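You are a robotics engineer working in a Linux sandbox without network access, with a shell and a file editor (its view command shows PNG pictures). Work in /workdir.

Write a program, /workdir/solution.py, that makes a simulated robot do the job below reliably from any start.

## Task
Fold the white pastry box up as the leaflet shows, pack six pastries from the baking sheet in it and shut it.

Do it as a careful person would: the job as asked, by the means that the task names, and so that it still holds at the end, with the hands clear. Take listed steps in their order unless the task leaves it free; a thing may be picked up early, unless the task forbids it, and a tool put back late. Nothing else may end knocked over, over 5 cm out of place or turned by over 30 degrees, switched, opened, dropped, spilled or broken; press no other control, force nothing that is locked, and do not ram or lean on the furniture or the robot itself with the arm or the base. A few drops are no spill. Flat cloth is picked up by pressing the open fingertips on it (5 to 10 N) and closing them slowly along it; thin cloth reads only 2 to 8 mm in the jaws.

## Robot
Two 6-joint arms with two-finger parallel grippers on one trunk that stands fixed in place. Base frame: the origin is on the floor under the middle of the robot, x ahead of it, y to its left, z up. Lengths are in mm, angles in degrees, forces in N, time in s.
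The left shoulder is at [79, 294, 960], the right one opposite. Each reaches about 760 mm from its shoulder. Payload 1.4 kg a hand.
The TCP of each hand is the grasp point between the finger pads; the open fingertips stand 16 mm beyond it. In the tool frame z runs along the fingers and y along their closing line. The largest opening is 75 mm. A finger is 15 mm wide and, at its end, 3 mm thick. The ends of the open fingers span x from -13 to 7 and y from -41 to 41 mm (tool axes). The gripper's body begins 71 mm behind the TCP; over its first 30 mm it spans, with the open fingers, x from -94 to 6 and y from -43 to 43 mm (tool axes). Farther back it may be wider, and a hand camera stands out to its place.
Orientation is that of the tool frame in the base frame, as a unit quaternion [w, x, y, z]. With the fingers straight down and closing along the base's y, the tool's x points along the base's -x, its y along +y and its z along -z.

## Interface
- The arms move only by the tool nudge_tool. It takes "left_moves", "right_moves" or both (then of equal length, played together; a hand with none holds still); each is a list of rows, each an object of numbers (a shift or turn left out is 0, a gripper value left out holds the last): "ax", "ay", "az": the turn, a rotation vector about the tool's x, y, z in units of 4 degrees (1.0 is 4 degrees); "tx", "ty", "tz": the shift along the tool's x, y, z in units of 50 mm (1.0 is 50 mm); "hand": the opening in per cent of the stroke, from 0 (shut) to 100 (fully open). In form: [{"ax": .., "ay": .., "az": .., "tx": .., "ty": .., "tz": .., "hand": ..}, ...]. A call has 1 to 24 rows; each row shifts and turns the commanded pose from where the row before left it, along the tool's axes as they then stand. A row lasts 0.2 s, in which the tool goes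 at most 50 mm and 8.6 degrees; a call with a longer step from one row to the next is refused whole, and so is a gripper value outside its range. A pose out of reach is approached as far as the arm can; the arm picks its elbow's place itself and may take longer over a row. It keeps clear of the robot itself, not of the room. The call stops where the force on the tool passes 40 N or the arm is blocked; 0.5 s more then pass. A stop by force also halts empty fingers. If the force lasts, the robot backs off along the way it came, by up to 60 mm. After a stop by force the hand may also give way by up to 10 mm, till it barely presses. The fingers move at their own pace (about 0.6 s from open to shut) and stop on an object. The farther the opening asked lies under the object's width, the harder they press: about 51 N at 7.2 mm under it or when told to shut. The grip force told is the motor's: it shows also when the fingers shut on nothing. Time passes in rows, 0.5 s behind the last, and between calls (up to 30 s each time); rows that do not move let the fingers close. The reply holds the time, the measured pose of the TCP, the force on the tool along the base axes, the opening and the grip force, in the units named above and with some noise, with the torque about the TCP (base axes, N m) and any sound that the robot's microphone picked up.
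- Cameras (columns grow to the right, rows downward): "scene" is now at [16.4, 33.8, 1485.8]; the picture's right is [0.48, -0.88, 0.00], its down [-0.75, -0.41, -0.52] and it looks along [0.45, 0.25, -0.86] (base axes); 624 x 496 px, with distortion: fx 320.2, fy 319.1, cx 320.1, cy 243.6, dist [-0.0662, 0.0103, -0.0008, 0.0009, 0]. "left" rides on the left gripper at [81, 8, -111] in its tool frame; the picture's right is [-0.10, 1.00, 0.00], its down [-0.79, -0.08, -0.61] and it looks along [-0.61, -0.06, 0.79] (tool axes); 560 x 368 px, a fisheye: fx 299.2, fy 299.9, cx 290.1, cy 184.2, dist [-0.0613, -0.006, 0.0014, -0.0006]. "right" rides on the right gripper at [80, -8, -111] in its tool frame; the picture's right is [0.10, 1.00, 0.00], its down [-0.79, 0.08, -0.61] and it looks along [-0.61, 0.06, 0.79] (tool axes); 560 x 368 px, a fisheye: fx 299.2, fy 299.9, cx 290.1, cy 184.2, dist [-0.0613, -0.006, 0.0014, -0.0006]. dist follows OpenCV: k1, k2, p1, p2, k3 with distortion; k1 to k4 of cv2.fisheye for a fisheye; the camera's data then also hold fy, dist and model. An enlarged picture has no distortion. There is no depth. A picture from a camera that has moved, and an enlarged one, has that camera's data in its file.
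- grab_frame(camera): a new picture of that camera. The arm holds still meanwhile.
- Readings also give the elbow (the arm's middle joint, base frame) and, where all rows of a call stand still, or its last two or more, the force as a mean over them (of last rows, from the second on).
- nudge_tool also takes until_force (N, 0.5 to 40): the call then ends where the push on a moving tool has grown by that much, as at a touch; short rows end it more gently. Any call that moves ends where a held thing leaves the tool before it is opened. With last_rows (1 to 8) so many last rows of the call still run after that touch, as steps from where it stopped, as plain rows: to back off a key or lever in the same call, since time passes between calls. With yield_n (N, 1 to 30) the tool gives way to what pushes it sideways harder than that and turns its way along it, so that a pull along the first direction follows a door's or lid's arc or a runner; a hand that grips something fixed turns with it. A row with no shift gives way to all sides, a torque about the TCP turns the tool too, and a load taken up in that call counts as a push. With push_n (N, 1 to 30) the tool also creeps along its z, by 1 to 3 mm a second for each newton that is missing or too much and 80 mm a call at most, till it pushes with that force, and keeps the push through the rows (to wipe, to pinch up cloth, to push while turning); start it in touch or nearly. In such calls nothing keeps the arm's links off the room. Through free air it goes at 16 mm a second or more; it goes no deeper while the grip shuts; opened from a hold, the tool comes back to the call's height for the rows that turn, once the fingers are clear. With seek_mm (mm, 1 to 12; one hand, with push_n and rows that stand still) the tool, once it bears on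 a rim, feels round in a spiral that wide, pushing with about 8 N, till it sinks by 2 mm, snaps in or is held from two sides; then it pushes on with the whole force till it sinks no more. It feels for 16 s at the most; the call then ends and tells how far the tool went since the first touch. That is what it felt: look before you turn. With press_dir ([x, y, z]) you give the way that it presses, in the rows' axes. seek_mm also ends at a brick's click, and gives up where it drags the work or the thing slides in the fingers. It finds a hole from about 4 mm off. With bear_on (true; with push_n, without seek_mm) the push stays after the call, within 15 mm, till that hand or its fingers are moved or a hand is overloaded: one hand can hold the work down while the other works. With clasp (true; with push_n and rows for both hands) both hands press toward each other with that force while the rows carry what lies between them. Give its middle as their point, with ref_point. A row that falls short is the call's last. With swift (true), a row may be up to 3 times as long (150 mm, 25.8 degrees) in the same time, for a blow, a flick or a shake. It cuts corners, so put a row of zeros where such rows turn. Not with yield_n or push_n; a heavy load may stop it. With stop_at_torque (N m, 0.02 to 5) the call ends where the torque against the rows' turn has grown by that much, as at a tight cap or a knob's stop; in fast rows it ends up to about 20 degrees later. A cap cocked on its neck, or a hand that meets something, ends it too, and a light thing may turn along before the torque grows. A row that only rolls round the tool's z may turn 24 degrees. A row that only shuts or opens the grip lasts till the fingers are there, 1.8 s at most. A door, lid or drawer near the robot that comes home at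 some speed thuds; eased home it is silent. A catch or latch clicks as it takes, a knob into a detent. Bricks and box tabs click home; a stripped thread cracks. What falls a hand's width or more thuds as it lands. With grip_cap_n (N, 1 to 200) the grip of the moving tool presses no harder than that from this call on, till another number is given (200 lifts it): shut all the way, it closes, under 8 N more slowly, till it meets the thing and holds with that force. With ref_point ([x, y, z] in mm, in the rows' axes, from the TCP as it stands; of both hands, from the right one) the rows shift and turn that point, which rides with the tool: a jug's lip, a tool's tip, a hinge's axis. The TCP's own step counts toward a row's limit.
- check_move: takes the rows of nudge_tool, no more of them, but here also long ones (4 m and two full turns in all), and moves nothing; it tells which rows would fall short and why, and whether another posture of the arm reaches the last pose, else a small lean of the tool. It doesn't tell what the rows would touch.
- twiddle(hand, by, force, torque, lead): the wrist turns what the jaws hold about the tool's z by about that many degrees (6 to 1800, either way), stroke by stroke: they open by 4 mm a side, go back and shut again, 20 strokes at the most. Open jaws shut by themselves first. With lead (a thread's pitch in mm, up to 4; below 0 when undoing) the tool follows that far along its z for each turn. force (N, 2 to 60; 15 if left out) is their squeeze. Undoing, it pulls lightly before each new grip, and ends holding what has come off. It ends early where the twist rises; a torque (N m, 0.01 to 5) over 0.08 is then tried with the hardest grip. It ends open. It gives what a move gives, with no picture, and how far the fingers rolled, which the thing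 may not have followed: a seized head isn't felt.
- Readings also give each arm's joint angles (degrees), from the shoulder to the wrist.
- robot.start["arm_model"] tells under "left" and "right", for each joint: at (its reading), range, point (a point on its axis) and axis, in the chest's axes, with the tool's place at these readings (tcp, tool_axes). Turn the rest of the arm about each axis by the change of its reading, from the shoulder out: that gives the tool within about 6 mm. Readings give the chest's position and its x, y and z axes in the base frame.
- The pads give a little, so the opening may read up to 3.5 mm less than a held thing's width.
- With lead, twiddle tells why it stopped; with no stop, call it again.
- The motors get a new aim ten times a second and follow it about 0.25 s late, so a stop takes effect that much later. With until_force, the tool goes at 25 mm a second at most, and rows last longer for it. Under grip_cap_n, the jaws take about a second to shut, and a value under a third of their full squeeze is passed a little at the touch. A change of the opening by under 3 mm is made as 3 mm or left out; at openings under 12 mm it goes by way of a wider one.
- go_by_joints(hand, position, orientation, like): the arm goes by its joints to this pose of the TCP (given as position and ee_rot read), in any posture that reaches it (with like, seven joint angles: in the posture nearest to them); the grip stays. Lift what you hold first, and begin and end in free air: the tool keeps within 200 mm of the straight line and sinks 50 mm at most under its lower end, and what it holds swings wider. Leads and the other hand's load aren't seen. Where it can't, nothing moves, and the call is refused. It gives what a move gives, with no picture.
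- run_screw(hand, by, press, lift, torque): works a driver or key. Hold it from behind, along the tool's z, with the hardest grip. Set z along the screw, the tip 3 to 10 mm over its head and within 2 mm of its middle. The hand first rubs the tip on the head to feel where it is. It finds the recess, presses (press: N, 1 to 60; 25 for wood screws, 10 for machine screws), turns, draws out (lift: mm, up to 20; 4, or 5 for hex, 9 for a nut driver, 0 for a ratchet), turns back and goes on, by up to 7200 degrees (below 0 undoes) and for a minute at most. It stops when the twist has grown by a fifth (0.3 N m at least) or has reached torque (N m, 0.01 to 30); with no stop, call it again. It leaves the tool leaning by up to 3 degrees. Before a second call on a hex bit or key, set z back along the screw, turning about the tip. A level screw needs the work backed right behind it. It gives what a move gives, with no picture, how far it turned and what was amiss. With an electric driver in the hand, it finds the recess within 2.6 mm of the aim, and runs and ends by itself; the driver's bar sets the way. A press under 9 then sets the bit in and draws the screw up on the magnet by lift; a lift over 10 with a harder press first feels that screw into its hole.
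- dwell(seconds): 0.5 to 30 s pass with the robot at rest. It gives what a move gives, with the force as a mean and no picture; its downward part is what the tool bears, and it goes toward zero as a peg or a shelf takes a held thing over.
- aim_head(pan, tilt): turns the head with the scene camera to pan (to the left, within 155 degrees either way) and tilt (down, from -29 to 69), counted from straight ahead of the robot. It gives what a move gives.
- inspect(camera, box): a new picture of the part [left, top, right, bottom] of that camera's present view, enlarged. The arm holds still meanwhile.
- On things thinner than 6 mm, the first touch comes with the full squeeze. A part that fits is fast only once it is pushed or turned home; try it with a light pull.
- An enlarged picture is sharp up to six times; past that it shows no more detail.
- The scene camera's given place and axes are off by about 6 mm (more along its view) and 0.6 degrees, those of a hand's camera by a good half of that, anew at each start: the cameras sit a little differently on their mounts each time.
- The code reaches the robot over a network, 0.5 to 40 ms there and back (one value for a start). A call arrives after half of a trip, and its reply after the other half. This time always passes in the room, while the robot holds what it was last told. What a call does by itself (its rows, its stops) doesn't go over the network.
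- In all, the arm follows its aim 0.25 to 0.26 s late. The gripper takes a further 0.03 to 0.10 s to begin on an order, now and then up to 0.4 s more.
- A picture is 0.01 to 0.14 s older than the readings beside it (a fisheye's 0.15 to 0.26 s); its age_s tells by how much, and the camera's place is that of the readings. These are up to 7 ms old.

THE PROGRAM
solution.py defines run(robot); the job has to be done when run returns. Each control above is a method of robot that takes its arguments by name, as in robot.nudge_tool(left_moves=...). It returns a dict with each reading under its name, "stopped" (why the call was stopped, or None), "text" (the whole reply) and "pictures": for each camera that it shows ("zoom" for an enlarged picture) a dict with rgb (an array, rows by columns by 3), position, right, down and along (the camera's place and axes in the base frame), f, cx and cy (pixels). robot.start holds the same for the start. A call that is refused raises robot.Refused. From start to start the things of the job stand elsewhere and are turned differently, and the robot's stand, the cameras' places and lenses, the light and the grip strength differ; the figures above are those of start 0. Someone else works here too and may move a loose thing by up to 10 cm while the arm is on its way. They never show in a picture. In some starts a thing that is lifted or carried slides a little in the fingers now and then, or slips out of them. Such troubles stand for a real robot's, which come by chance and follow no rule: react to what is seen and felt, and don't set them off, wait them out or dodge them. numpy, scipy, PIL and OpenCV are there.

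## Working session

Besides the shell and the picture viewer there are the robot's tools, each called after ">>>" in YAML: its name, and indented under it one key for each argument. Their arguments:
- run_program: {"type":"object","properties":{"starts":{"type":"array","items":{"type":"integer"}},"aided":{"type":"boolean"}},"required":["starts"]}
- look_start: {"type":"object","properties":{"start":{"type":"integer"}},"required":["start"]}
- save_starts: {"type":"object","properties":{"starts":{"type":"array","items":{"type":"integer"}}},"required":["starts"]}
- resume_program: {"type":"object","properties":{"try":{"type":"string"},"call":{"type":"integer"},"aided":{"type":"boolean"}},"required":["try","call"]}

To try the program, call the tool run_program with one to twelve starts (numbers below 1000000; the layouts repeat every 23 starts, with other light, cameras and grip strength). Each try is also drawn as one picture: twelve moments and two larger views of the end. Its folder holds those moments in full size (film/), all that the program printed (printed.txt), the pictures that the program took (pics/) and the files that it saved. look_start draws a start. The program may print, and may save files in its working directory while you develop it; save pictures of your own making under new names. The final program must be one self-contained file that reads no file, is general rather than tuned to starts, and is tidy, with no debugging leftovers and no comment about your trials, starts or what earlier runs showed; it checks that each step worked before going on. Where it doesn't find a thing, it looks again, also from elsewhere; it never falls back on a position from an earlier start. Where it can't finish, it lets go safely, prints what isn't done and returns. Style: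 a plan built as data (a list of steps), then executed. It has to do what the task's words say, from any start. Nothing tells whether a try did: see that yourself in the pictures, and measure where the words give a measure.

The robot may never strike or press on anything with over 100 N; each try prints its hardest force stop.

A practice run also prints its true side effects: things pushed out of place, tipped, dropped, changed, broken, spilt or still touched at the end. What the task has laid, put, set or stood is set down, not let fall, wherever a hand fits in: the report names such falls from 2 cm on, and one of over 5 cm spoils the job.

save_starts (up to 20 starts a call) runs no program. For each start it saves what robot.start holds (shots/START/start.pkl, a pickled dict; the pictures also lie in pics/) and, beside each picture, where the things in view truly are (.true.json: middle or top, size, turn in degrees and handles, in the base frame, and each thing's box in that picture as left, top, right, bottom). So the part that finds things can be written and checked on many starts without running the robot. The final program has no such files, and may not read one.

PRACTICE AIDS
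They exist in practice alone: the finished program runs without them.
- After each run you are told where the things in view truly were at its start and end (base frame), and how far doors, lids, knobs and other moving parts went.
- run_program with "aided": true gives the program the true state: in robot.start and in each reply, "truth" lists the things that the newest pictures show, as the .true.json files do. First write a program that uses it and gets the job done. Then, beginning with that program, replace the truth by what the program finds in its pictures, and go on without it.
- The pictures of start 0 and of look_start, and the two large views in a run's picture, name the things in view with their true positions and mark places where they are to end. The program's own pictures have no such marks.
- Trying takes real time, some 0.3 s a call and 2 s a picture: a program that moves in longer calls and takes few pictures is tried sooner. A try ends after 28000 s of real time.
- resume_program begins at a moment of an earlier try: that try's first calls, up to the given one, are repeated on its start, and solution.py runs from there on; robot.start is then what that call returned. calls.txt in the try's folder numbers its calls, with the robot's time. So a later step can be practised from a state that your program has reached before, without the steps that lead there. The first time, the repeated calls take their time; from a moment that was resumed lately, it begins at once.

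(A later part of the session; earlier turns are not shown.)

```bash
cd /workdir; cat src/e_eyes.py
```

```text
# ---------------------------------------------------------------- pastries

PASTRY_RADIUS, PASTRY_HEIGHT = 22.0, 19.0
SHEET_FLOOR = TABLE + 4


def find_pastries(view, middle, reach, cell):
    """Middles of the round, golden things within reach of a point, with the tint of each."""
    steps = np.arange(-reach, reach + cell, cell)
    level = SHEET_FLOOR + PASTRY_HEIGHT / 2
    grid = np.dstack([*np.meshgrid(middle[0] + steps, middle[1] + steps, indexing="ij"), np.full((len(steps),) * 2, level)])
    pixels = view.pixels(grid)
    tint, red, _ = (sample(image, pixels) for image in colours(view))
    seen = (sample(view.hidden, pixels, 1) == 0).astype(np.float32)
    offsets = np.arange(-int(36 / cell), int(36 / cell) + 1) * cell
    radius = np.hypot(offsets, offsets[:, None])

    def mean(image, shape):
        shape = shape.astype(np.float32) / shape.sum()
        share = cv2.filter2D(seen, -1, shape, borderType=cv2.BORDER_CONSTANT)
        return np.where(share > 0.4, cv2.filter2D(image * seen, -1, shape, borderType=cv2.BORDER_CONSTANT) / (share + 1e-6), np.nan)

    disc, ring = radius < 17, (radius > 27) & (radius < 35)
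    core = mean(tint, disc)
    contrast = np.nan_to_num((mean(tint, ring) - core) * (mean(red, disc) < np.median(red) + 0.2)) * seen
    found = []
    while contrast.max() > 0.25:
        peak = np.unravel_index(np.argmax(contrast), contrast.shape)
        away = np.linalg.norm(grid - grid[peak], axis=-1)
        dough = np.argwhere((away < 29) & (tint < core[peak] + 0.4 * contrast[peak]) & (seen > 0))
        found.append((grid[0, 0] + cell * np.r_[(dough.mean(0)), 0], core[peak]))
        contrast[away < 36] = 0
    return found


# ---------------------------------------------------------------- measuring the arms' errors

@dataclass
class HandShot:
    """A hand camera's picture with what is needed to place it once the arm's errors are known."""
    arm: Arm
    angles: np.ndarray
    read: View

    def view(self, offset, mount):
        tcp, axes = self.arm.chain(self.angles + offset)[:2]
        place, frame = self.arm.camera
        return replace(self.read, place=tcp + axes @ (place + mount[:3]), axes=axes @ turn(mount[3:]) @ frame)


def viewpoints(arm, box, count=8):
    """Widely differing poses from which the hand's camera sees the flat blank, in a short order."""
    random, found = np.random.default_rng(1), []
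    for _ in range(2500):
        seen = box.at(random.uniform(-60, 60), random.uniform(-110, 110), 0)
        axes = downward(arm.bearing(seen) + random.uniform(-75, 75), random.uniform(-20, 30), random.uniform(-50, 50))
        along = axes @ arm.camera[1][:, 2]
        aim = Aim(seen - along * random.uniform(220, 330) + axes @ (TIP - arm.camera[0]), axes, STROKE)
        hull = aim.hull()
        if along[2] < -0.55 and hull[:, 2].min() > TABLE + 55 and hull[:, 0].min() > 200 and arm.room.spare(hull) > 25:
            angles = arm.angles_for(aim, None, 12)
            found += [(aim, angles[0])] if angles else []
        if len(found) == 80:
            break
    if len(found) < count:
        raise Failed(f"the {arm.name} hand cannot look at the blank")
    angles = np.array([q for _, q in found])
    picked = [np.argmin(np.linalg.norm(angles - angles.mean(0), axis=1))]
    while len(picked) < count:
        picked.append(np.argmax(np.linalg.norm(angles[:, None] - angles[picked], axis=-1).min(1)))
    order = [picked.pop(0)]
    while picked:
        order.append(picked.pop(np.argmin(np.abs(angles[picked] - angles[order[-1]]).max(1))))
    return [found[index][0] for index in order]


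def fit_arms(arms, sightings, box):
    """Joint offsets and camera mounts, and the blank's true pose, from views that were fitted with the blank at `box`."""
    spread = np.r_[np.tile([1, 0.8, 0.8, 2, 1.5, 2, 3, 3, 3, 0.3, 0.3, 0.3], 2), 15, 15, 2]
    roots = [np.linalg.cholesky(np.linalg.inv(np.linalg.inv(fit.information) + np.diag([0.6] * 3 + [0.15] * 3) ** 2)).T
             for _, fit in sightings]

    def split(values):
        return {arm: (values[12 * i:12 * i + 6], values[12 * i + 6:12 * i + 12]) for i, arm in enumerate(arms)}, box.moved(values[24:])

    def misfit(values):
        errors, true_box = split(values)
        parts = [values / spread]
        for (shot, fit), root in zip(sightings, roots):
            view = shot.view(*errors[shot.arm])
            shift = box.at(true_box.local(view.place)) - fit.view.place
            parts.append(root @ np.r_[shift, turn_of(box.axes @ true_box.axes.T @ view.axes @ fit.view.axes.T)])
        return np.concatenate(parts)

    result = least_squares(misfit, np.zeros(len(spread)), x_scale=spread, loss="soft_l1", f_scale=2.0, max_nfev=12)
    log('  arms rms', np.sqrt(np.mean(result.fun[len(spread):] ** 2)), 'n', len(sightings), result.x[:6], result.x[12:18], result.x[24:])  #D
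    return split(result.x)


# ---------------------------------------------------------------- looking

HEAD_POSES = [(14, 58), (30, 58), (-5, 58), (14, 45), (14, 68)]
HEAD_ERROR = [10, 10, 8, 0.7, 0.7, 1.2]


class Eyes:
    """The cameras, and what they have shown of the table."""

    def __init__(self, body):
        self.body = body
        self.error = np.zeros(6)        # what the head camera's given pose is off by
        self.room = self.wide = None

    def placed(self, picture):
        view = View.of(picture).moved(self.error)
        view.hidden = paint(view, [part for arm in self.body.arms for part in arm_parts(arm)], 2)
        return view

    def overview(self):
        self.wide = self.placed(self.body.robot.grab_frame(camera="scene")["pictures"]["scene"])
        return self.wide

    def close_up(self, box):
        pixels = self.wide.pixels(np.vstack([box.on(name, FACES[name]) for name in PANELS]))
        size = vec(*self.wide.rgb.shape[1::-1])
        half = size * min(0.5, ((np.ptp(pixels, axis=0) / 2 + 12) / size).max())
        middle = np.clip((pixels.min(0) + pixels.max(0)) / 2, half, size - half)
        corners = [int(value) for value in (*(middle - half), *(middle + half))]
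        return self.placed(self.body.robot.inspect(camera="scene", box=corners)["pictures"]["zoom"])

    def hand_shot(self, arm):
        view = View.of(self.body.robot.grab_frame(camera=arm.name)["pictures"][arm.name])
        axes = view.axes @ arm.camera[1].T
        tcp = view.place - axes @ arm.camera[0]
        view.hidden = paint(view, [part @ axes.T + tcp for part in hand_parts(arm.gap)], 9)
        arm.note(tcp, axes, arm.q)
        return HandShot(arm, arm.true_angles() - arm.offset, view)

    def chart(self, box):
        self.room = Room(self.overview())
        self.room.update(self.wide, box)
        for arm in self.body.arms:
            arm.room = self.room

    def survey(self):
        """Find the flat blank, wherever it lies."""
        for pan, tilt in HEAD_POSES:
            self.body.take(self.body.robot.aim_head(pan=pan, tilt=tilt))
            room = Room(self.overview())
            for pose in room.search(self.wide, Box(430, 200, 0), np.arange(0, 360, 5), 400)[:2]:
                view = self.close_up(pose)
                box = fit_box(room, view, pose, {}, (14, 9, 5, 3)).box
                if fit_view(room, view, box, HEAD_ERROR).good(120):
                    self.chart(box)
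                    return box
        raise Failed("the blank is not to be seen")

    def lies_still(self, box):
        fit = fit_box(self.room, self.close_up(box), box, {}, (14, 9, 5, 3))
        return fit.box.apart(box) < 5 and fit_view(self.room, fit.view, box, HEAD_ERROR).good(120)

    def calibrate(self, box):
        """Look at the flat blank from both hands, and bring the arms and the head's camera into one frame by it."""
        body, sightings = self.body, []
        for arm in body.arms:
            good = []
            for aim in viewpoints(arm, box):
                body.travel({arm: aim}, rest=1)
                shot = self.hand_shot(arm)
                fit = fit_view(self.room, shot.view(arm.offset, arm.mount), box, [10, 10, 10, 3, 3, 3])
                log('  ', arm.name, fit.matched, fit.expected, fit.view.place - shot.read.place)  #D
                good += [(shot, fit)] if fit.good(80, 0.35) else []
            body.park(arm)
            if len(good) < 4 or not self.lies_still(box):
                raise Failed(f"the {arm.name} hand did not see the blank where it lay")
            sightings += good
        errors, true_box = fit_arms(body.arms, sightings, box)
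        for arm in body.arms:
            arm.offset, arm.mount = errors[arm]
            arm.aim = Aim(*arm.pose(), arm.gap)
        view = self.close_up(box)
        change = true_box.axes @ box.axes.T
        view = replace(view, place=true_box.at(box.local(view.place)), axes=change @ view.axes)
        fit, given = fit_view(self.room, view, true_box, HEAD_ERROR), View.of(view.lens)
        self.error = np.r_[fit.view.place - given.place, turn_of(fit.view.axes @ given.axes.T)]
        log('  head', self.error, fit.matched, fit.expected)  #D
        self.chart(true_box)
        return true_box

    def measure(self, view, box, doubts):
        """Fit the box to the picture; `doubts` gives the range of each fold that may have changed."""
        sure = [name for name in NAMES if not any(name in family(other) for other in doubts)]
        first = fit_box(self.room, view, box, {}, (12, 8, 5), sure)
        box = first.box if first.good(70, 0.5) else fit_box(self.room, view, box, {}, (12, 8, 5)).box
        for name in filter(doubts.get, NAMES):
            box = box.folded({name: scan_fold(self.room, view, box, name, *doubts[name])})
        locked = {**ROLLED, **dict.fromkeys(FRONT_EARS, 90)} if box.rolled() else {}
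        loose = {name: 4 if name in doubts else 1.5 for name in NAMES if (name in doubts or box.fold(name)) and name not in locked}
        return fit_box(self.room, view, box.folded(locked), loose, (5, 3, 2, 2))

    def guesses(self, shapes, doubts):
        """Rounds of poses to fit from, with their doubts: where the box should lie, then its silhouettes nearby, then anywhere."""
        yield shapes, doubts
        anything = {**{name: (angle - 30, angle + 30) for name, angle in shapes[0].folds.items() if angle}, **doubts}
        for turns, radius, count, unsure in ((np.arange(-30, 31, 6), 160, 2, doubts), (np.arange(0, 360, 5), 400, 6, anything)):
            for poses in zip(*[self.room.search(self.wide, shape, turns, radius)[:count] for shape in shapes]):
                yield poses, unsure

    def find(self, last, box, doubts):
        """The box as it now is, given how it last showed and how it should be by now."""
        changes = {name: box.fold(name) - last.fold(name) for name in doubts}
        shares = (0, 0.5, 1) if max(map(abs, changes.values()), default=0) > 6 else (0,)
        shapes = [box.folded({name: box.fold(name) - share * change for name, change in changes.items()}) for share in shares]
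        self.overview()
        fits, framed = [], None
        for number, (poses, unsure) in enumerate(self.guesses(shapes, doubts)):
            for pose in poses:
                if framed is None or pose.apart(framed) > 50:
                    view, framed = self.close_up(pose), pose
                fits.append(self.measure(view, pose, unsure))
                if fits[-1].good(150, 0.9):
                    break
            fit = max(fits, key=Fit.merit)
            self.quality = fit.matched, fit.expected  #D
            if fit.good(100, 0.68 if number else 0.9):
                self.room.update(self.wide, fit.box)
                return fit.box
        raise Failed("the box is not to be seen")

    def glance(self, box, doubts):
        """The box as far as it shows past the hands, or None where it is not as expected."""
        fit = self.measure(self.close_up(box), box, doubts)
        self.quality = fit.matched, fit.expected  #D
        if fit.expected < 50:
            return box
        return fit.box if fit.good(0, 0.5) and fit.box.apart(box) < 8 else None

    def pastries(self, box):
        """The pastries that the last overview shows on the table or in the box."""
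        found = [place for place, tint in find_pastries(self.wide, (450, 50), 520, CELL / 2) if tint < self.room.tint - 0.12]
        return [place for place in found if lookup(self.room.inside, place) > 10 or box.holds(place)]

    def pastry_near(self, arm, place):
        """The pastry in front of the hand, as its camera sees it."""
        found = [seen for seen, _ in find_pastries(self.hand_shot(arm).view(arm.offset, arm.mount), place, 70, 1.0)]
        nearest = min(found, key=lambda seen: np.linalg.norm(seen - place), default=None)
        if nearest is None or np.linalg.norm((nearest - place)[:2]) > 18:
            raise Failed("the pastry is no longer there")
        return vec(*nearest[:2], place[2])


class Foresight:
    """Stands in for the eyes in a rehearsal: everything is as expected."""

    def __init__(self, room):
        self.room = room

    def glance(self, box, doubts):
        return box

    def pastry_near(self, arm, place):
        return place
```

```bash
cd /workdir; sed -n 1,330p src/f_hands.py
```

```text
# ---------------------------------------------------------------- moves of the hands

WALL_HEIGHT, FLAP_LENGTH = 43.1, 35.1
SIDES = ("left side", "right side")
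PRISED = 22                 # from this angle on the fingers get round a side
UPRIGHT = 89
PASTRY_GRIP = 3
CARRY = 62                  # how high a pastry is lifted to clear the walls
ROLLING = [((75, 3, 2), 15, 1.5), ((88, 10, 8), 15, 3.5), ((89, 25, 13), 17, 5), ((90, 44, 13), 20, 6),    # the front's three folds,
           ((90, 62, 15), 23, 7.5), ((90, 80, 18), 23, 10), ((90, 92, 26), 20, 12), ((90, 94, 42), 16, 11)]  # the finger's tilt and force
RAISING = [(28, 3, 28), (44, 7, 28), (60, 10, 28), (76, 11, 28), (88, 14, 32)]      # back wall, lid, and the pushing finger's tilt
SWINGING = [(90, 28, 38), (90, 43, 44), (90, 57, 46)]


def finger(side, gap):
    return TIP + Y * side * gap / 2


def above(aim, height=HOVER):
    return aim.idle().shifted(Z * max(height - aim.point[2], 0))


def arc(first, last, step):
    return np.linspace(first, last, 2 + int(abs(last - first) / step))


@dataclass
class Grasp:
    """Where and how the fingers pinch a panel."""
    name: str
    length: float
    side: int
    along: float = 0.0
    slant: float = 0.0
    depth: float = 14.0

    def aim(self, box, fold, push=0.0, moment=0.0):
        crease = box.crease(self.name).slid(self.along)
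        inward = crease.axis * np.sin(np.radians(self.slant)) - crease.way(fold) * np.cos(np.radians(self.slant))
        return Aim(crease.point(fold, self.length), frame(inward, self.side * crease.way(fold + 90)), 0,
                   TIP - Z * self.depth, -Z * push, crease.axis * moment)

    def entry(self, box, fold):
        """The open fingers astride the edge of the panel as it now stands."""
        angle, crease = box.fold(self.name), box.crease(self.name).slid(self.along)
        aside = self.depth * np.tan(np.radians(fold - angle))
        point = crease.point(angle, self.length) + crease.way(fold + 90) * aside / 2
        return replace(self.aim(box, fold), point=point, gap=22 + abs(aside))


class Hands:
    """What the hands do with the box; `seen` is its state at the last look, `box` its state as expected since."""

    def __init__(self, body, eyes):
        self.body, self.eyes = body, eyes
        self.left, self.right = body.arms
        self.box = self.seen = None
        self.doubts = {}            # the range of each fold that may have changed since the last look
        self.pastries = []
        self.kept = 0.585           # the share of a long bend that a crease keeps

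    def look(self):
        self.body.park(*self.body.arms)
        self.box = self.seen = self.eyes.find(self.seen, self.box, self.doubts)
        self.doubts, self.pastries = {}, self.eyes.pastries(self.box)
        self.body.things = self.box.cloud()

    def check_unmoved(self):
        if self.eyes.glance(self.box, self.doubts) is None:
            raise Failed("the box has been moved")

    def doubt(self, name, low, high):
        self.doubts = {**self.doubts, name: (low, high)}

    def expect(self, changes):
        self.box = self.box.folded(changes)
        self.body.things = self.box.cloud()

    def approach(self, goals):
        self.body.travel(goals)
        self.check_unmoved()

    def let_go(self):
        """Take all force off, open the hands that hold something, and draw them back and up."""
        for arm in self.body.arms:
            if arm.here().clearance(self.body.things) < 60 or arm.pose()[0][2] < HOVER:
                loose = replace(arm.here(), gap=min(arm.gap + 24, STROKE) if arm.gap > 1 else 0)
                with suppress(Failed):
                    self.body.insist(arm, loose.shifted(Z), rest=3, grip_cap_n=25)
                with suppress(Failed):
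                    self.body.insist(arm, loose.back(45), pace=12)
                with suppress(Failed):
                    self.body.insist(arm, arm.over(arm.aim, arm.aim.point[2] + 70), pace=15)

    def press(self, arm, aim):
        """Come down gently on the aim's point and take up its force."""
        self.body.go(arm, aim.idle().shifted(Z * 9))
        self.body.go(arm, aim.idle(), aim, pace=6)

    def unpress(self, arm):
        """Take the force off where the hand now is, then lift it."""
        self.body.insist(arm, replace(arm.aim.idle(), point=arm.pose(arm.aim.at)[0] + Z * 2), pace=15)
        self.body.go(arm, arm.over(arm.aim, TABLE + 70))

    def hold(self, arm, spots, others, force=9, leans=(30, 40, 50)):
        """Press the box on the table with the shut fingers, clear of the other hand's aims."""
        def aims(option):
            lean, swing, roll, spot = option
            point = self.box.at(*spot, CARD)
            away = turn(Z * swing) @ unit((point - arm.points[0]) * vec(1, 1, 0))
            axes = frame(away * np.sin(np.radians(lean)) - Z * np.cos(np.radians(lean)), cross(Z, away)) @ turn(Z * roll)
            corners = TIP + np.array([(x, y, 0) for x in (-5, 6) for y in (-2.5, 2.5)])
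            aim = Aim(point, axes, 0, corners[np.argmin(corners @ axes[2])], -Z * force)
            return [above(aim, TABLE + 70), aim]

        option = arm.best(product(leans, (0, 25, -25, 70, -70), (0, 180, 90, -90), spots), aims, others, self.box.cloud())
        over, aim = aims(option)
        self.approach({arm: over})
        self.press(arm, aim)
        log('  hold', option, arm.miss(), 'F', arm.push())  #D

    def pinch(self, entry, held, grip=25):
        """Go in along the fingers and shut them on the card."""
        arm = self.left
        self.body.go(arm, entry.back(30), entry, pace=20)
        self.body.go(arm, replace(entry, gap=0), rest=1, grip_cap_n=grip)
        self.body.go(arm, replace(held, gap=0), rest=2, pace=8)
        log('  pinch', arm.gap, arm.miss(), arm.push())  #D
        if not self.body.grips(arm, 1.2, 6):
            raise Failed("the fingers missed the card")

    def release(self, aim, gap=40, back=45):
        self.body.go(self.left, aim)
        self.body.go(self.left, *[replace(aim, gap=gap)] * 3, aim.back(back, gap=gap))

    def take(self, names, length, folds, then, depth=14.0, things=None):
        """Pinch one of the panels by its edge, at one of the angles, so that the aims of then(grasp) are in reach."""
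        box, width = self.box, 42 if length == WALL_HEIGHT else 25

        def aims(option):
            grasp, fold = option
            entry = grasp.entry(box, fold)
            return [entry.back(30), entry, grasp.aim(box, fold)] + then(grasp)

        options = [(Grasp(name, length, side, along, slant, depth), fold)
                   for fold, slant, along, name, side in product(folds, (0, 20, -20, 35, -35), (0, width, -width), names, (1, -1))
                   if -12 < fold - box.fold(name) < 38]
        grasp, fold = option = self.left.best(options, aims, things=things)
        log('  take', option)  #D
        over, entry, held = aims(option)[:3]
        self.approach({self.left: self.left.over(over, TABLE + 75)})
        self.doubt(grasp.name, box.fold(grasp.name) - 12, max(box.fold(grasp.name) + 12, 75))
        self.pinch(entry, held)
        self.expect({grasp.name: fold})
        return grasp

    def swing(self, grasp, to, push=3, moment=0.0):
        """Fold the pinched panel to that angle."""
        self.body.go(self.left, *[grasp.aim(self.box, fold, push, moment) for fold in arc(self.box.fold(grasp.name), to, 15)[1:]], pace=20)
        self.expect({grasp.name: to})

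    def drag_toward(self, goal, force=10):
        """Press the fingertips on the flat blank and slide it toward that place, which does not turn it."""
        arm, before = self.left, self.box
        goal = replace(before, x=goal.x, y=goal.y)
        friction = 0.4 * force * unit(goal.at(0, 0) - before.at(0, 0))

        def aims(option):
            lean, swing, spot = option
            first = Aim(before.at(*spot, CARD), downward(arm.bearing(before.at(*spot)) + swing, lean), 0, TIP + X * 6, -Z * force)
            last = replace(first, point=goal.at(*spot, CARD), force=first.force + friction)
            return [above(first, TABLE + 60), first, replace(first, force=last.force), last, above(last, TABLE + 60)]

        spots = [(0, 0), (0, 60), (0, -60), (55, 0), (-55, 0), (0, 170)]
        over, first, *path, _ = aims(arm.best(product((10, 20, 32), (0, 35, -35), spots), aims, things=before.cloud()))
        self.approach({arm: over})
        self.press(arm, first)
        self.box = goal
        self.body.go(arm, *path, pace=18, rest=2)
        log('    dragged', arm.miss(), arm.push())  #D
        self.unpress(arm)

    def carry_toward(self, goal):
        """Slide the box by a side toward that pose, as far as one grasp allows."""
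        route, before = self.eyes.room.route(self.box, goal), self.box
        walls = [name for name in SIDES if before.fold(name) >= PRISED]
        folds = (UPRIGHT,) if max(map(before.fold, walls)) > 60 else (35, 45, 55, 65, 75)
        for share, carried in product((1, 0.7, 0.45, 0.25), (UPRIGHT, 70) if len(folds) > 1 else folds):
            poses = route[:int(np.ceil(share * len(route)))]
            with suppress(OutOfReach):
                grasp = self.take(walls, WALL_HEIGHT, folds, lambda grasp: [grasp.aim(pose, carried) for pose in [before] + poses]
                                  + [grasp.aim(poses[-1], carried).back(45)], things=before.cloud(*SIDES))
                break
        else:
            raise OutOfReach("the left hand cannot slide the box")
        self.swing(grasp, carried, 1)
        self.body.go(self.left, *[grasp.aim(pose, carried) for pose in poses], pace=20)
        self.box = poses[-1]
        self.expect({grasp.name: max(before.fold(grasp.name), 0.52 * carried)})
        self.release(grasp.aim(self.box, carried))

    def lever(self, name, force=17):
        """Prise a side up by its edge while the other fingertip holds the card down behind its crease."""
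        arm, angle = self.left, self.box.fold(name)
        flat = angle < 5
        back = 8.5 if flat else min(40, STROKE - 7 - WALL_HEIGHT * np.cos(np.radians(angle)))
        crease = self.box.crease(name)
        anchor = crease.origin - back * crease.out + Z * (CARD / 2)

        def reach(fold):
            edge = crease.point(fold, WALL_HEIGHT) - anchor
            return np.hypot(edge @ crease.out, edge[2]), np.arctan2(edge[2], edge @ crease.out)

        span, rise = reach(angle)
        height = span * np.sin(rise + (np.arcsin(CARD / span) if flat else 0))
        stroke = [(np.degrees(rise - np.arcsin(height / span)), np.sqrt(span ** 2 - height ** 2))
                  for span, rise in map(reach, np.arange(angle, 91, 5))]
        stroke = [(lean, gap) for lean, gap in stroke if lean <= (34 if flat else 40)]
        (first, opening), (last, _) = stroke[0], stroke[-1]
        wide = min(STROKE, opening + 9)

        def aim(option, lean, gap, spread, push, pull=0.0):
            along, side = option
            axes = turn(crease.axis * lean) @ frame(-Z, side * crease.out)
            return Aim(anchor + Z + along * crease.axis, axes, gap, finger(-side, spread), -push * (Z + pull * crease.out))

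        toward = -np.sign(crease.axis @ (crease.origin - arm.points[0]))
        options = [(toward * along, side) for along in (25, 0, -25, 50, -50) for side in (1, -1)
                   if lookup(self.eyes.room.free, crease.slid(toward * along).point(0, WALL_HEIGHT + 10)) > 12
                   and lookup(self.eyes.room.inside, anchor + toward * along * crease.axis) > 25]
        option = arm.best(options, lambda option: [aim(option, lean, wide, wide, force) for lean in (first - 1, last)],
                          things=self.box.cloud(*family(name)))
        self.approach({arm: above(aim(option, first - 1, wide, wide, 0), TABLE + 70)})
        self.doubt(name, angle - 5, angle + 35)
        self.press(arm, aim(option, first - 1, wide, wide, force))
        self.body.insist(arm, aim(option, first, opening - 9, opening, force, 0.25), rest=2, grip_cap_n=15 if flat else 9)
        log('  lever', option, angle, 'gap', arm.gap, 'exp', opening, arm.miss())  #D
        tight = np.clip(opening - arm.gap, -3, 6) + (6 if flat else 2.5)
        self.body.go(arm, *[aim(option, lean, gap - tight, gap, force, 0.25) for lean, gap in stroke[1::2] + stroke[-1:]], pace=20)
        self.body.wait(2)
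        self.body.insist(arm, aim(option, last, STROKE, STROKE, 0.6 * force), pace=15)
        self.body.go(arm, aim(option, last, STROKE, STROKE, 0), pace=15, rest=1)
        self.expect({name: angle + 15})

    def bend_side(self, name, to):
        """Bend a side well past upright and keep it there a while, so that it springs back less far."""
        rest, ears = self.kept * to, family(name)[1:]
        for most in (to, to - 4, to - 8, to - 14):
            with suppress(OutOfReach):
                grasp = self.take([name], WALL_HEIGHT, (UPRIGHT, 75, 65, 55, 45, 35),
                                  lambda grasp: [grasp.aim(self.box, most, 8), grasp.aim(self.box, rest)], things=self.box.cloud(*family(name)))
                break
        else:
            raise OutOfReach(f"the left hand cannot bend the {name}")
        self.doubt(name, 15, 115)
        for ear in ears:
            self.doubt(ear, -30, 15)
        self.swing(grasp, 115, 4)
        self.swing(grasp, most, 7)
        log('    bent', to, most, self.left.miss(), turn_of(self.left.pose()[1] @ self.left.aim.axes.T))  #D
        self.body.wait(10 + min(2 * (to - most), 20))
        self.swing(grasp, rest + 2, 2)
        self.expect(dict.fromkeys(ears, -10))
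        self.release(grasp.aim(self.box, rest + 2))

    def bend_ear(self, name, to):
        """Pinch an ear from above and roll the hand about its crease, while the other hand holds the blank."""
        arm, angle, rest = self.left, max(self.box.fold(name), self.box.fold(name) / 4), self.kept * to + 3
        upright = self.box.folded({PANELS[name].parent: UPRIGHT})
        spot = (143 if "right" in name else -143, 104 if "back" in name else -105, CARD / 2)

        def aim(side, fold, gap=0):
            box = upright.folded({name: fold})
            return Aim(box.on(name, spot), frame(-Z, side * box.crease(name).way(fold + 90)), gap, TIP - vec(7, 0, 11))

        def roll(side, first, last):
            return [aim(side, fold) for fold in arc(first, last, 14)]

        side = arm.best([1, -1], lambda way: [aim(way, angle).back(35)] + roll(way, angle, to)[::2] + [aim(way, to)])
        entry = replace(aim(side, angle, 26), point=self.box.on(name, spot))
        path = arm.swing_to(entry.back(35), self.body.things) + roll(side, angle, to)
        self.hold(self.right, [(u, v) for v in (-140, -155) for u in (0, -45, 45, -80, 80)], path)
        self.body.travel({arm: entry.back(35)})
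        self.doubt(name, self.box.fold(name) - 10, 120)
        self.doubt(PANELS[name].parent, 78, 100)
        self.pinch(entry, aim(side, angle))
        self.body.go(arm, *roll(side, angle, to), pace=20)
        log('    bent', to, arm.miss(), turn_of(arm.pose()[1] @ arm.aim.axes.T))  #D
        self.body.wait(10)
        self.body.go(arm, *roll(side, to, rest), pace=20)
        self.release(aim(side, rest), 24, 35)
        self.expect({name: rest - 3})
        self.body.park(arm)
        self.unpress(self.right)

    def tip_up(self, name, to, seconds, push=7):
        """Hold the box by a side and tip it onto its flat front or back wall, so that the table folds that wall."""
        arm, box, crease = self.left, self.box, self.box.crease(name)

        def grasp(option):
            slant, wall = option
            way = np.sign(box.crease(wall).axis @ crease.out)
            side = 1 if Grasp(wall, WALL_HEIGHT, 1).aim(box, UPRIGHT).axes[:, 0] @ crease.out < 0 else -1
            return Grasp(wall, WALL_HEIGHT, side, way * 20.7, way * slant, 25)

        def tipped(option, angle, force=push):
            return grasp(option).aim(box, UPRIGHT).turned(crease.origin, -crease.axis * angle, force=-Z * force)

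        def aims(option):
            entry = replace(grasp(option).entry(box, UPRIGHT), gap=26)
            return [entry.back(40), entry, tipped(option, 0, 0)] + [tipped(option, angle) for angle in np.linspace(0, to, 7)]

        option = arm.best(product((38, 42, 34), SIDES[:1]), aims)
        over, entry, held, *path = aims(option)
        log('  tip', option)  #D
        self.approach({arm: above(over, TABLE + 90)})
        self.body.go(arm, over)
        self.doubt(name, box.fold(name) - 5, 0.8 * to)
        self.doubt(option[1], 78, 100)
        self.pinch(entry, held, grip=200)
        self.body.go(arm, *path, pace=14)
        self.body.wait(seconds)
        down = ((0.82, 5), (0.66, 3), (0.44, 0), (0.22, 0), (0, 0))
        self.body.go(arm, *[tipped(option, share * to, force) for share, force in down], pace=14)
        self.release(held, 30, 40)
        self.expect({name: 0.56 * to if seconds > 5 else 0.36 * to})

    def roll_over(self):
```

```bash
cd /workdir; sed -n 331,650p src/f_hands.py
```

```text
        """Push the inner wall over with one fingertip, slide down it, squeeze it against the front wall and press its tabs home."""
        arm, box = self.right, self.box
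        crease, now = box.crease("front wall"), [box.fold(name) for name in ROLLED]

        def fingertip(option, point, tilt, gap, force):
            lean, _, side = option
            axes = turn(-crease.axis * tilt) @ turn(box.axes[:, 1] * lean) @ frame(-Z, -side * crease.out)
            return Aim(point, axes, gap, finger(side, gap) + X * (6 if axes[2, 0] < 0 else -5), force)

        def pushing(option, stage, tilt, force):
            front, top, inner = folds = np.maximum(stage, now)
            point = box.folded(dict(zip(ROLLED, folds))).on("inner wall", (option[1], -153, 0))
            gap = 62 if top < 85 else (CARD / 2 + (crease.origin - point) @ crease.out) / np.cos(np.radians(tilt)) + 8 * (inner < 30)
            return fingertip(option, point, tilt, gap, force * (crease.way(np.mean([stage, folds]) * 3 + 90) if top < 70 else -Z))

        def astride(option, gap, force):
            return fingertip(option, box.at(option[1], gap - 77.5, CARD), 0, gap, -Z * force)

        def aims(option):
            path = [pushing(option, *stage) for stage in [(now, 15, 0)] + ROLLING]
            near = path[0].shifted(36 * crease.out - 3 * Z)
            return [near.shifted(Z * 50), near] + path + [astride(option, 27, 14), astride(option, 9, 6)]

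        option = arm.best(product((-20, -30, -40), (-25, -55, 0), (1, -1)), lambda option: aims(option)[::-1],
                          things=box.cloud(*ROLLED, *FRONT_EARS))
        log('  roll', option)  #D
        over, near, touch, *path, _, clamp = aims(option)
        pressing = self.on_wall_top(clamp)
        self.hold(self.left, [(u, 35) for u in (0, 30, -30)], aims(option), 18, (12, 20))
        self.body.travel({arm: over})
        self.doubts = {**self.doubts, "front wall": (40, 100), "wall top": (-3, 105), "inner wall": (-3, 115)}
        drift, gain = self.body.guide(arm, near, np.zeros(3), np.eye(3)), 1.0
        self.body.go(arm, touch.shifted(drift), pace=12, grip_cap_n=25)
        log('    near', drift, arm.miss() @ box.axes)  #D
        for aim in path:
            self.body.insist(arm, aim.shifted(drift, force=aim.force * gain), pace=8)
            log('    gain', gain, 'miss', arm.miss() @ box.axes, 'F', arm.push() @ box.axes, 'gap', arm.gap, aim.gap, spy(self, 'fw wt iw'))  #D
            if aim.gap == 62:
                gain = np.clip(0.5 * gain + 0.5 * (arm.push() @ unit(aim.force)) / np.linalg.norm(aim.force), 0.8, 1.8)
        for gap, force in ((27, 7), (24, 10), (21, 10)):
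            self.body.guide(arm, astride(option, gap, force), drift, np.array([Z]), pace=8)
            log('    down', box.local(arm.pose(arm.aim.at)[0]), 'F', arm.push() @ box.axes, 'gap', arm.gap, spy(self, 'fw wt iw'))  #D
            self.body.grip(arm, 0, 200)
            self.body.insist(arm, clamp.shifted(drift, gap=0), pace=8, rest=2)
            log('    squeezed', arm.gap, box.local(arm.pose(arm.aim.at)[0]), spy(self, 'fw wt iw'))  #D
            if self.body.grips(arm, 6, 12):
                break
        else:
            raise Failed("the inner wall does not go over")
        self.press_tabs(pressing)
        loose = replace(arm.aim.idle(), gap=30)
        self.body.grip(arm, 30, 25)
        self.body.go(arm, loose, loose.back(60), pace=20)
        self.expect(ROLLED)

    def on_wall_top(self, clamp):
        """The left fingertips across the top of the rolled wall, beside the hand that clamps it."""
        def aims(option):
            pitch, lean, u, side = option
            axes = turn(self.box.axes @ vec(-pitch, lean, 0)) @ frame(-Z, side * self.box.axes[:, 0])
            aim = Aim(self.box.at(u, -71.5, WALL_HEIGHT + 4), axes, 0, TIP + Y * 2.5 * np.sign(-axes[2, 1]), -Z * 20)
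            return [aim.idle().shifted(Z * 30), aim]

        option = self.left.best(product((0, 10, 20), (0, 10, 20), (60, 85, 35), (1, -1)), aims, [clamp])
        log('  top', option)  #D
        return aims(option)

    def press_tabs(self, aims):
        """Press on the clamped wall ever harder, and clamp it ever more lightly, till the tabs click."""
        left, (over, pressing), clicks = self.left, aims, self.body.clicks
        self.unpress(left)
        self.body.travel({left: over})
        drift = self.body.guide(left, pressing.idle().shifted(Z * 9), np.zeros(3), np.eye(3))
        for force, grip in ((10, 20), (15, 14), (20, 14), (20, 10), (23, 8)):
            self.body.insist(left, pressing.shifted(drift, force=-Z * force), pace=8)
            self.body.grip(self.right, 0, grip, 4)
            log('    pressed', force, grip, self.right.gap, self.box.local(left.pose(pressing.at)[0]), spy(self, 'fw wt iw'))  #D
            if self.body.clicks > clicks + 1:
                break
        self.unpress(left)
        self.body.park(left)

    def bend_flap(self, name, to, moment):
        """Pinch a flap of the raised lid, rock the box back till the lid lies on the table and bend the flap well over."""
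        arm, box, rest = self.left, self.box, self.kept * to
        crease, raised = box.crease("back wall"), box.fold("back wall")
        flat = box.folded({"back wall": 0, "lid": 0})
        tray = crease.origin + (box.cloud(*family("back wall")) - crease.origin) @ turn(crease.axis * raised)
        folds = [fold for fold in (25, 36) if fold > box.fold(name) - 5] or [box.fold(name)]

        def rocked(grasp, share, first, last, push=0):
            shape = flat.folded({"back wall": raised * (1 - share), "lid": box.fold("lid") * (1 - share)})
            return grasp.aim(shape, first + (last - first) * share, push * share, moment * push * share / 6)

        def aims(grasp):
            return [grasp.aim(flat, fold, 8, moment) for fold in (60, min(to, 105), to - 7)] + [
                rocked(grasp, 0.5, rest, rest), grasp.aim(box, rest), replace(grasp.aim(box, rest), gap=36).back(40)]

        grasp = self.take([name], FLAP_LENGTH, folds, aims, 12, np.vstack([tray, flat.cloud(name, "lid")]))
        start, shares = self.box.fold(name), arc(0, raised, 10)[1:] / raised
        self.doubt(name, box.fold(name) - 10, rest + 25)
        self.doubt("back wall", raised - 15, raised + 8)
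        self.body.go(arm, *[rocked(grasp, share, start, 70, 6) for share in shares], pace=20, grip_cap_n=200)
        self.box = flat.folded({name: 70})
        self.swing(grasp, to, 8, moment)
        log('    bent', to, arm.miss() @ box.axes, arm.push() @ box.axes)  #D
        self.body.wait(10)
        self.swing(grasp, rest + 3, 2)
        self.body.go(arm, *[rocked(grasp, 1 - share, rest, rest + 3) for share in shares], pace=20)
        self.box = box
        self.expect({name: rest})
        self.release(grasp.aim(self.box, rest), 36, 40)

    def move_pastry(self, source, target):
        """Take the pastry at one place and set it down at the other, with either hand."""
        others = [place for place in self.pastries if np.linalg.norm(place - source) > 1]
        rim = np.array([PASTRY_RADIUS * vec(np.cos(a), np.sin(a), 0) + Z * z for a in np.arange(12) * np.pi / 6 for z in (0, 9)])
        things = np.vstack([self.box.cloud()] + [place + rim for place in others])

        def aim(arm, point, lean, swing, gap):
            """The fingers close across the way they lean, their lower corners just over the pastry's foot."""
            axes = downward(arm.bearing(point) + swing, lean)
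            at = vec(-1, 0, 10)
            corner = (TIP + X * 6 - at) @ axes[2]
            return Aim(point + Z * (3.5 - PASTRY_HEIGHT / 2 - corner), axes, gap, at)

        def picking(arm, point, lean, swing):
            down = aim(arm, point, lean, swing, 68)
            return [down.back(60), down, down.shifted(Z * CARRY)]

        def placing(arm, lean, swing):
            down = aim(arm, target + Z * 2, lean, swing, 50)
            return [down.shifted(Z * CARRY), down, down.back(55)]

        def ways(arm, lean):
            swings = (0, 20, -20, 40, -40, 65, -65)
            return (arm.best(swings, lambda swing: picking(arm, source, lean, swing), things=things),
                    arm.best(swings, lambda swing: placing(arm, lean, swing), things=things))

        choices = []
        for lean, arm in product((15, 24, 32, 40), (self.right, self.left)):
            trial = copy(arm)
            with suppress(OutOfReach):
                choices.append((ways(trial, lean), trial.tightest, arm, lean))
                if trial.tightest > 8:
                    break
        if not choices:
            raise OutOfReach("no hand reaches both the pastry and its place in the box")
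        (swing, turned), margin, arm, lean = max(choices, key=lambda choice: choice[1])
        arm.tightest = margin
        log('  pastry', arm.name, lean, swing, turned, margin, source, self.box.local(target))  #D
        self.approach({arm: picking(arm, source, lean, swing)[0]})
        self.body.go(arm, arm.aim, rest=1)
        source = self.eyes.pastry_near(arm, source)
        _, down, up = picking(arm, source, lean, swing)
        drift = self.body.guide(arm, down.back(28), np.zeros(3), np.eye(3), 1, 20)
        drift = self.body.guide(arm, down, drift, np.eye(3))
        log('    at', source, arm.miss() - drift * 0, drift)  #D
        self.body.go(arm, down.shifted(drift, gap=0), rest=14, grip_cap_n=PASTRY_GRIP)
        log('    grip', arm.gap, self.body.reply[arm.name + '_gripper_force'])  #D
        if not self.body.grips(arm, 25, 52):
            raise Failed("the fingers missed the pastry")
        self.body.go(arm, up.shifted(drift, gap=0), pace=15)
        over, down, away = (replace(aim, gap=0) for aim in placing(arm, lean, turned))
        self.body.travel({arm: over})
        try:
            self.check_unmoved()
        except Failed:
            self.body.travel({arm: replace(up, gap=0)})
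            self.body.go(arm, up.shifted(Z * (3 - CARRY), gap=0), pace=12)
            raise
        drift = self.body.guide(arm, over, np.zeros(3), np.eye(3))
        self.body.go(arm, down.shifted(drift), pace=10)
        gap = min(max(arm.gap, 36) + 11, 56)
        log('    set', arm.gap, arm.miss() + drift, arm.push())  #D
        self.body.go(arm, down.shifted(drift, gap=gap), rest=3)
        self.body.go(arm, away.shifted(drift, gap=gap), pace=15)

    def lid_tool(self, tilt, lean):
        """Tool axes that close across the lid's crease, the fingers pointing back by tilt and to the left by lean."""
        crease = self.box.crease("back wall")
        return turn(crease.axis * tilt) @ turn(crease.out * lean) @ frame(-Z, crease.out)

    def lifting(self, wall, lid, tilt):
        """One fingertip behind the flap keeps the back wall and the lid at these angles."""
        crease, flap = self.box.crease("back wall"), self.box.fold("lid flap") + 2
        shape = self.box.folded({"back wall": wall, "lid": lid, "lid flap": flap})
        point, normal = shape.on("lid flap", (70, 278, 0)), shape.crease("lid flap").way(flap + 90)
        lever = cross(crease.axis, point - shape.crease("lid" if wall > 80 else "back wall").origin) @ normal
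        return Aim(point, self.lid_tool(-tilt, min(0, 1.2 * (tilt - 38))), 0, TIP - Y * 2, normal * 160 / lever)

    def behind(self, wall, lid):
        """The fingertip a little way off the flap."""
        touch = self.lifting(wall, lid, 28)
        return touch.idle().shifted(-18 * unit(touch.force))

    def raise_lid(self, *further):
        """Swing the back wall upright by the lid's flap while the other hand holds the front wall; returns the hand's allowance."""
        left, right, box = self.left, self.right, self.box
        back, now = box.axes[:, 1], (box.fold("back wall"), box.fold("lid"))
        stages = [(wall, max(lid, now[1]), tilt) for wall, lid, tilt in RAISING if wall > min(now[0] + 4, 87)]

        def clamp(option):
            aim = Aim(box.at(option[1], -73.3, 28), self.lid_tool(0, option[0]), 26)
            return [aim.back(45), aim]

        over, held = clamp(right.best(product((-35, -25, -45), (-60, -40, -78)), clamp, things=box.on("left side", FACES["left side"])))
        near = left.best([self.behind(*now)], lambda near: [near] + [self.lifting(*stage) for stage in (*stages, *further)])
        self.approach({right: above(over, TABLE + 100), left: left.over(near.shifted(back * 10), near.point[2] + 45)})
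        self.doubts = {**self.doubts, "back wall": (now[0] - 5, 98), "lid": (now[1] - 5, 100), "lid flap": (box.fold("lid flap") - 15, 100)}
        self.body.go(right, over, held, pace=20)
        self.body.go(right, replace(held, gap=0), rest=1, grip_cap_n=40)
        self.body.go(right, replace(held, gap=0, force=-4 * Z), pace=10)
        drift = self.body.guide(left, near, np.zeros(3), np.array([back, Z]), pace=20)
        for stage in stages:
            drift = self.body.guide(left, self.lifting(*stage), drift, np.array([back, Z]), 1)
            log('    raised', vec(*stage), left.miss() @ box.axes, spy(self, 'bw l lf'))  #D
        return drift

    def unclamp(self):
        loose = replace(self.right.aim.idle(), gap=26)
        away = loose.back(20).shifted(Z * 12)
        self.body.go(self.right, loose, loose, loose, away, away.shifted(Z * 20 - self.box.axes[:, 1] * 90))

    def stand_back_wall(self):
        """Keep the back wall upright a while, then let it sink back as far as it will."""
        drift = self.raise_lid()
        self.body.wait(10)
        rest = self.behind(38, 6)
        self.body.go(self.left, *[self.lifting(*stage).shifted(drift) for stage in RAISING[-2:0:-1]], rest, pace=14)
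        self.body.go(self.left, self.left.over(rest.shifted(self.box.axes[:, 1] * 10), rest.point[2] + 60))
        self.unclamp()
        self.expect({"back wall": 46, "lid": 11})

    def swing_lid(self):
        """Bring the lid over the box, and leave it held there by the left fingertip."""
        drift, plane = self.raise_lid(*SWINGING), np.array([self.box.axes[:, 1], Z])
        self.unclamp()
        for stage in SWINGING:
            drift = self.body.guide(self.left, self.lifting(*stage), drift, plane, 1 + 2 * (stage == SWINGING[-1]))
            log('    raised', vec(*stage), self.left.miss() @ self.box.axes, spy(self, 'bw l lf'))  #D
        self.expect({"back wall": 90, "lid": SWINGING[-1][1]})

    def tuck(self):
        """Take the lid over with one fingertip and push its flap in with the other, while the left hand backs the box."""
        self.box = self.lid_seen(self.box.fold("lid"))
        left, right, box = self.left, self.right, self.box
        hinge, back, lid = box.crease("lid"), box.axes[:, 1], box.fold("lid")
        bending = [(63, 44, 38, 0), (66, 42, 27, 0), (66, 29, 27, 0.4), (66, 19, 27, 1), (66, 9, 27, 2.6),
                   (67, -7, 27, 7.5), (73, -6, 25, 8), (79, -5, 24, 8)]

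        def astride(option, lid, ahead, depth, push=0.0, down=1.2):
            """The front fingertip is that far ahead of the lid's edge and under its face; the rear one lies on the lid."""
            lean, u = option
            point = box.folded({"lid": lid}).on("lid", (u, 263 + ahead, depth))
            axes = self.lid_tool(np.degrees(np.arcsin(depth / STROKE)) + lid - 90, lean)
            weight = down * hinge.way(lid + 90)
            return Aim(point, axes, STROKE, finger(-1, STROKE) + X * 5, weight - push * hinge.way(lid), cross(STROKE * axes[:, 1] / 1000, weight))

        def taking(option, lid, down=0.0):
            return astride(option, lid, 15, 64, 0, down)

        def aims(option):
            first = taking(option, lid - 4)
            return [first.shifted(Z * 30 - back * 85), first.shifted(Z * 25), first, astride(option, 91, 2, -4, 0, 12)] + [
                astride(option, *stage) for stage in bending]

        def backing(tilt, force):
            axes = turn(-hinge.axis * tilt) @ frame(-Z, cross(-Z, back))
            return Aim(box.at(option[1], 78, 33), axes, 50, TIP - X * 4, -force * (back + 0.3 * Z))

        def backs(tilt):
            return [backing(tilt, 0).shifted(Z * 70 + back * 30), backing(tilt, 0).shifted(back * 20), backing(tilt, 16)]

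        option = right.best(product((-25, -30, -35, -40), (-50, -40)), aims)
        stop = left.best([42, 35, 50], backs, aims(option)[2:])
        log('  tuck', option, stop, right.margin(aims(option)))  #D
        before, over, first = aims(option)[:3]
        self.body.travel({right: before})
        self.body.go(right, over, pace=20)
        log('    over', right.miss() @ box.axes, spy(self, 'bw l lf'))  #D
        drift = self.body.guide(right, first, np.zeros(3), np.array([back, Z]))
        log('    first', drift @ box.axes, right.miss() @ box.axes, spy(self, 'bw l lf'))  #D
        self.body.go(right, taking(option, lid + 1).shifted(drift), pace=8)
        log('    touch', right.miss() @ box.axes, spy(self, 'bw l lf'))  #D
        self.body.move({right: [taking(option, lid + 1, 1.2).shifted(drift)], left: [left.aim.idle().shifted(Z * 10)]}, pace=6)
        self.body.go(left, left.aim.shifted(Z * 30 + back * 60), pace=20)
        log('    handed', spy(self, 'bw l lf'))  #D
        self.body.travel({left: backs(stop)[0]})
        self.body.go(left, backs(stop)[1], backing(stop, 0.5), pace=15)
        lower = 0.0
        for stage in bending:
            aim, way = astride(option, *stage), hinge.way(stage[0] + 90)
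            self.body.persist({right: [aim.shifted(drift - lower * way)], left: [backing(stop, max(0.5, aim.force @ back))]},
                              pace=1.3 if 0.5 < stage[3] < 3 else 8, grip_cap_n=200)
            miss = right.pose(aim.at)[0] + lower * way - aim.point
            drift = drift - 0.7 * (miss - (miss @ hinge.axis) * hinge.axis if stage[3] < 1 else (miss @ way) * way)
            log('    bend', vec(*stage), 'miss', vec(miss @ hinge.way(stage[0]), miss @ way), 'F', right.push() @ box.axes, spy(self, 'bw l lf'))  #D
            if stage == bending[0]:
                lower = (hinge.origin - right.pose(finger(1, STROKE) + X * 5)[0]) @ hinge.way(self.lid_seen(stage[0]).fold("lid") + 90) - CARD / 2
                lower = np.clip(lower, -4, 7)
                log('    lower', lower)  #D
        drift = drift - lower * way
        self.body.persist({right: [astride(option, 80, 0, 23, 0, 2).shifted(drift)], left: [backing(stop, 0.5)]}, pace=8)
        for stage in ((82, 2, 7, 0, 2), (86, 2, 2, 0, 4), (90, 2, -3, 0, 8)):
            self.body.insist(right, astride(option, *stage).shifted(drift), pace=6)
            log('    home', stage[0], right.push() @ box.axes, spy(self, 'bw l lf'))  #D
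        self.body.insist(left, backing(stop, 4), pace=8)
        self.body.wait(10)
        self.body.insist(left, backing(stop, 0), pace=8)
        self.body.go(left, *backs(stop)[1::-1], pace=15)
        self.expect({"back wall": 88, "lid": 94, "lid flap": 85})
        self.unpress(right)

    def lid_seen(self, expected):
        """The box as it shows while a hand holds its lid at about that angle."""
        seen = self.eyes.glance(self.box.folded({"lid": expected}), {"lid": (expected - 12, expected + 12), "lid flap": (45, 85)})
        if seen is None:
            raise Failed("the box has slid away")
        return seen.folded({"back wall": 90, "lid": seen.fold("lid") + seen.fold("back wall") - 90})
```

```bash
cd /workdir; cat dev/lg dev/sum dev/mk dev/mkr; ls dev; ls runs/069_start3 | head -40; grep -n "" runs/069_start3/printed.txt | wc -l
```

```text
#!/bin/bash
# lg RUN_START [from-step [to-step]]
awk -v a=${2:-0} -v b=${3:-99} '/^== /{n=$2} n>=a&&n<=b' /workdir/runs/${1%_*}_start${1#*_}/log.txt | sed -E "s/Grasp\(name=|length=|, depth|side=|along=|slant=//g; s/ +/ /g" | cut -c1-${W:-170}
#!/bin/bash
# sum RUN : the notable lines of each start
for d in /workdir/runs/$1_start*; do echo "--- $(basename $d): $(grep '^== ' $d/log.txt | awk '{printf "%s:%s ", $2, $NF}' | tr -d ')')"; grep -h "FAILED\|BLIND\|WRONG\|DONE\|Error\|^end\|SHORT" $d/log.txt | cut -c1-${W:-140} | uniq -c | head -${N:-14}; done
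#!/bin/bash
# mk 'python settings'  -> development build;  mk final -> clean build
cd /workdir
if [ "$1" = final ]; then cat src/[a-z]_*.py | grep -v '  #D$' > solution.py
else (cat src/[a-z]_*.py dev/devlib.py; echo '# ---- launch'; echo "$1") > solution.py; fi
python3 -c "exec(compile(open('solution.py').read(),'solution.py','exec'))" && echo built
#!/bin/bash
# mkr RUN_START step 'settings' -> development build that resumes from a checkpoint
cd /workdir; d=runs/${1%_*}_start${1#*_}
dev/mk "G.help=False; G.most=1500; $3
_run=run
def run(robot): _run(robot,'/workdir/$d/ck_$2.pkl')"; grep "^== $2 " $d/log.txt
calfit.pkl
devlib.py
e1.py
e2.py
e3.py
ed.py
f1.py
f10.py
f11.py
f12.py
f13.py
f14.py
f2.py
f3.py
f4.py
f5.py
f6.py
f7.py
f8.py
f9.py
fake.py
lg
lib0.py
mk
mkr
mont.py
off.py
sp.py
sum
um.py
v1.py
v10.py
v11.py
v12.py
v13.py
v14.py
v15.py
v16.py
v17.py
v18.py
v19.py
v2.py
v20.py
v21.py
v22.py
v23.py
v24.py
v25.py
v26.py
v27.py
v28.py
v29.py
v3.py
v30.py
v31.py
v4.py
v5.py
v6.py
v7.py
v8.py
v9.py
vis0.py
x1.py
x2.py
x3.py
x4.py
x5.py
x6.py
x7.py
xc.py
xr.py
calls.txt
ck_0.pkl
ck_1.pkl
ck_10.pkl
ck_11.pkl
ck_12.pkl
ck_13.pkl
ck_14.pkl
ck_15.pkl
ck_16.pkl
ck_17.pkl
ck_2.pkl
ck_3.pkl
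ck_4.pkl
ck_5.pkl
ck_6.pkl
ck_7.pkl
ck_8.pkl
ck_9.pkl
film
film.png
log.txt
looks.pkl
pics
printed.txt
solution.py
15
```

```bash
cd /workdir; grep -n "STEP\|step" runs/069_start3/printed.txt | cut -c1-150 | head -40; cat dev/dev_main.py 2>/dev/null | head -120
```

```text
(no output)
```

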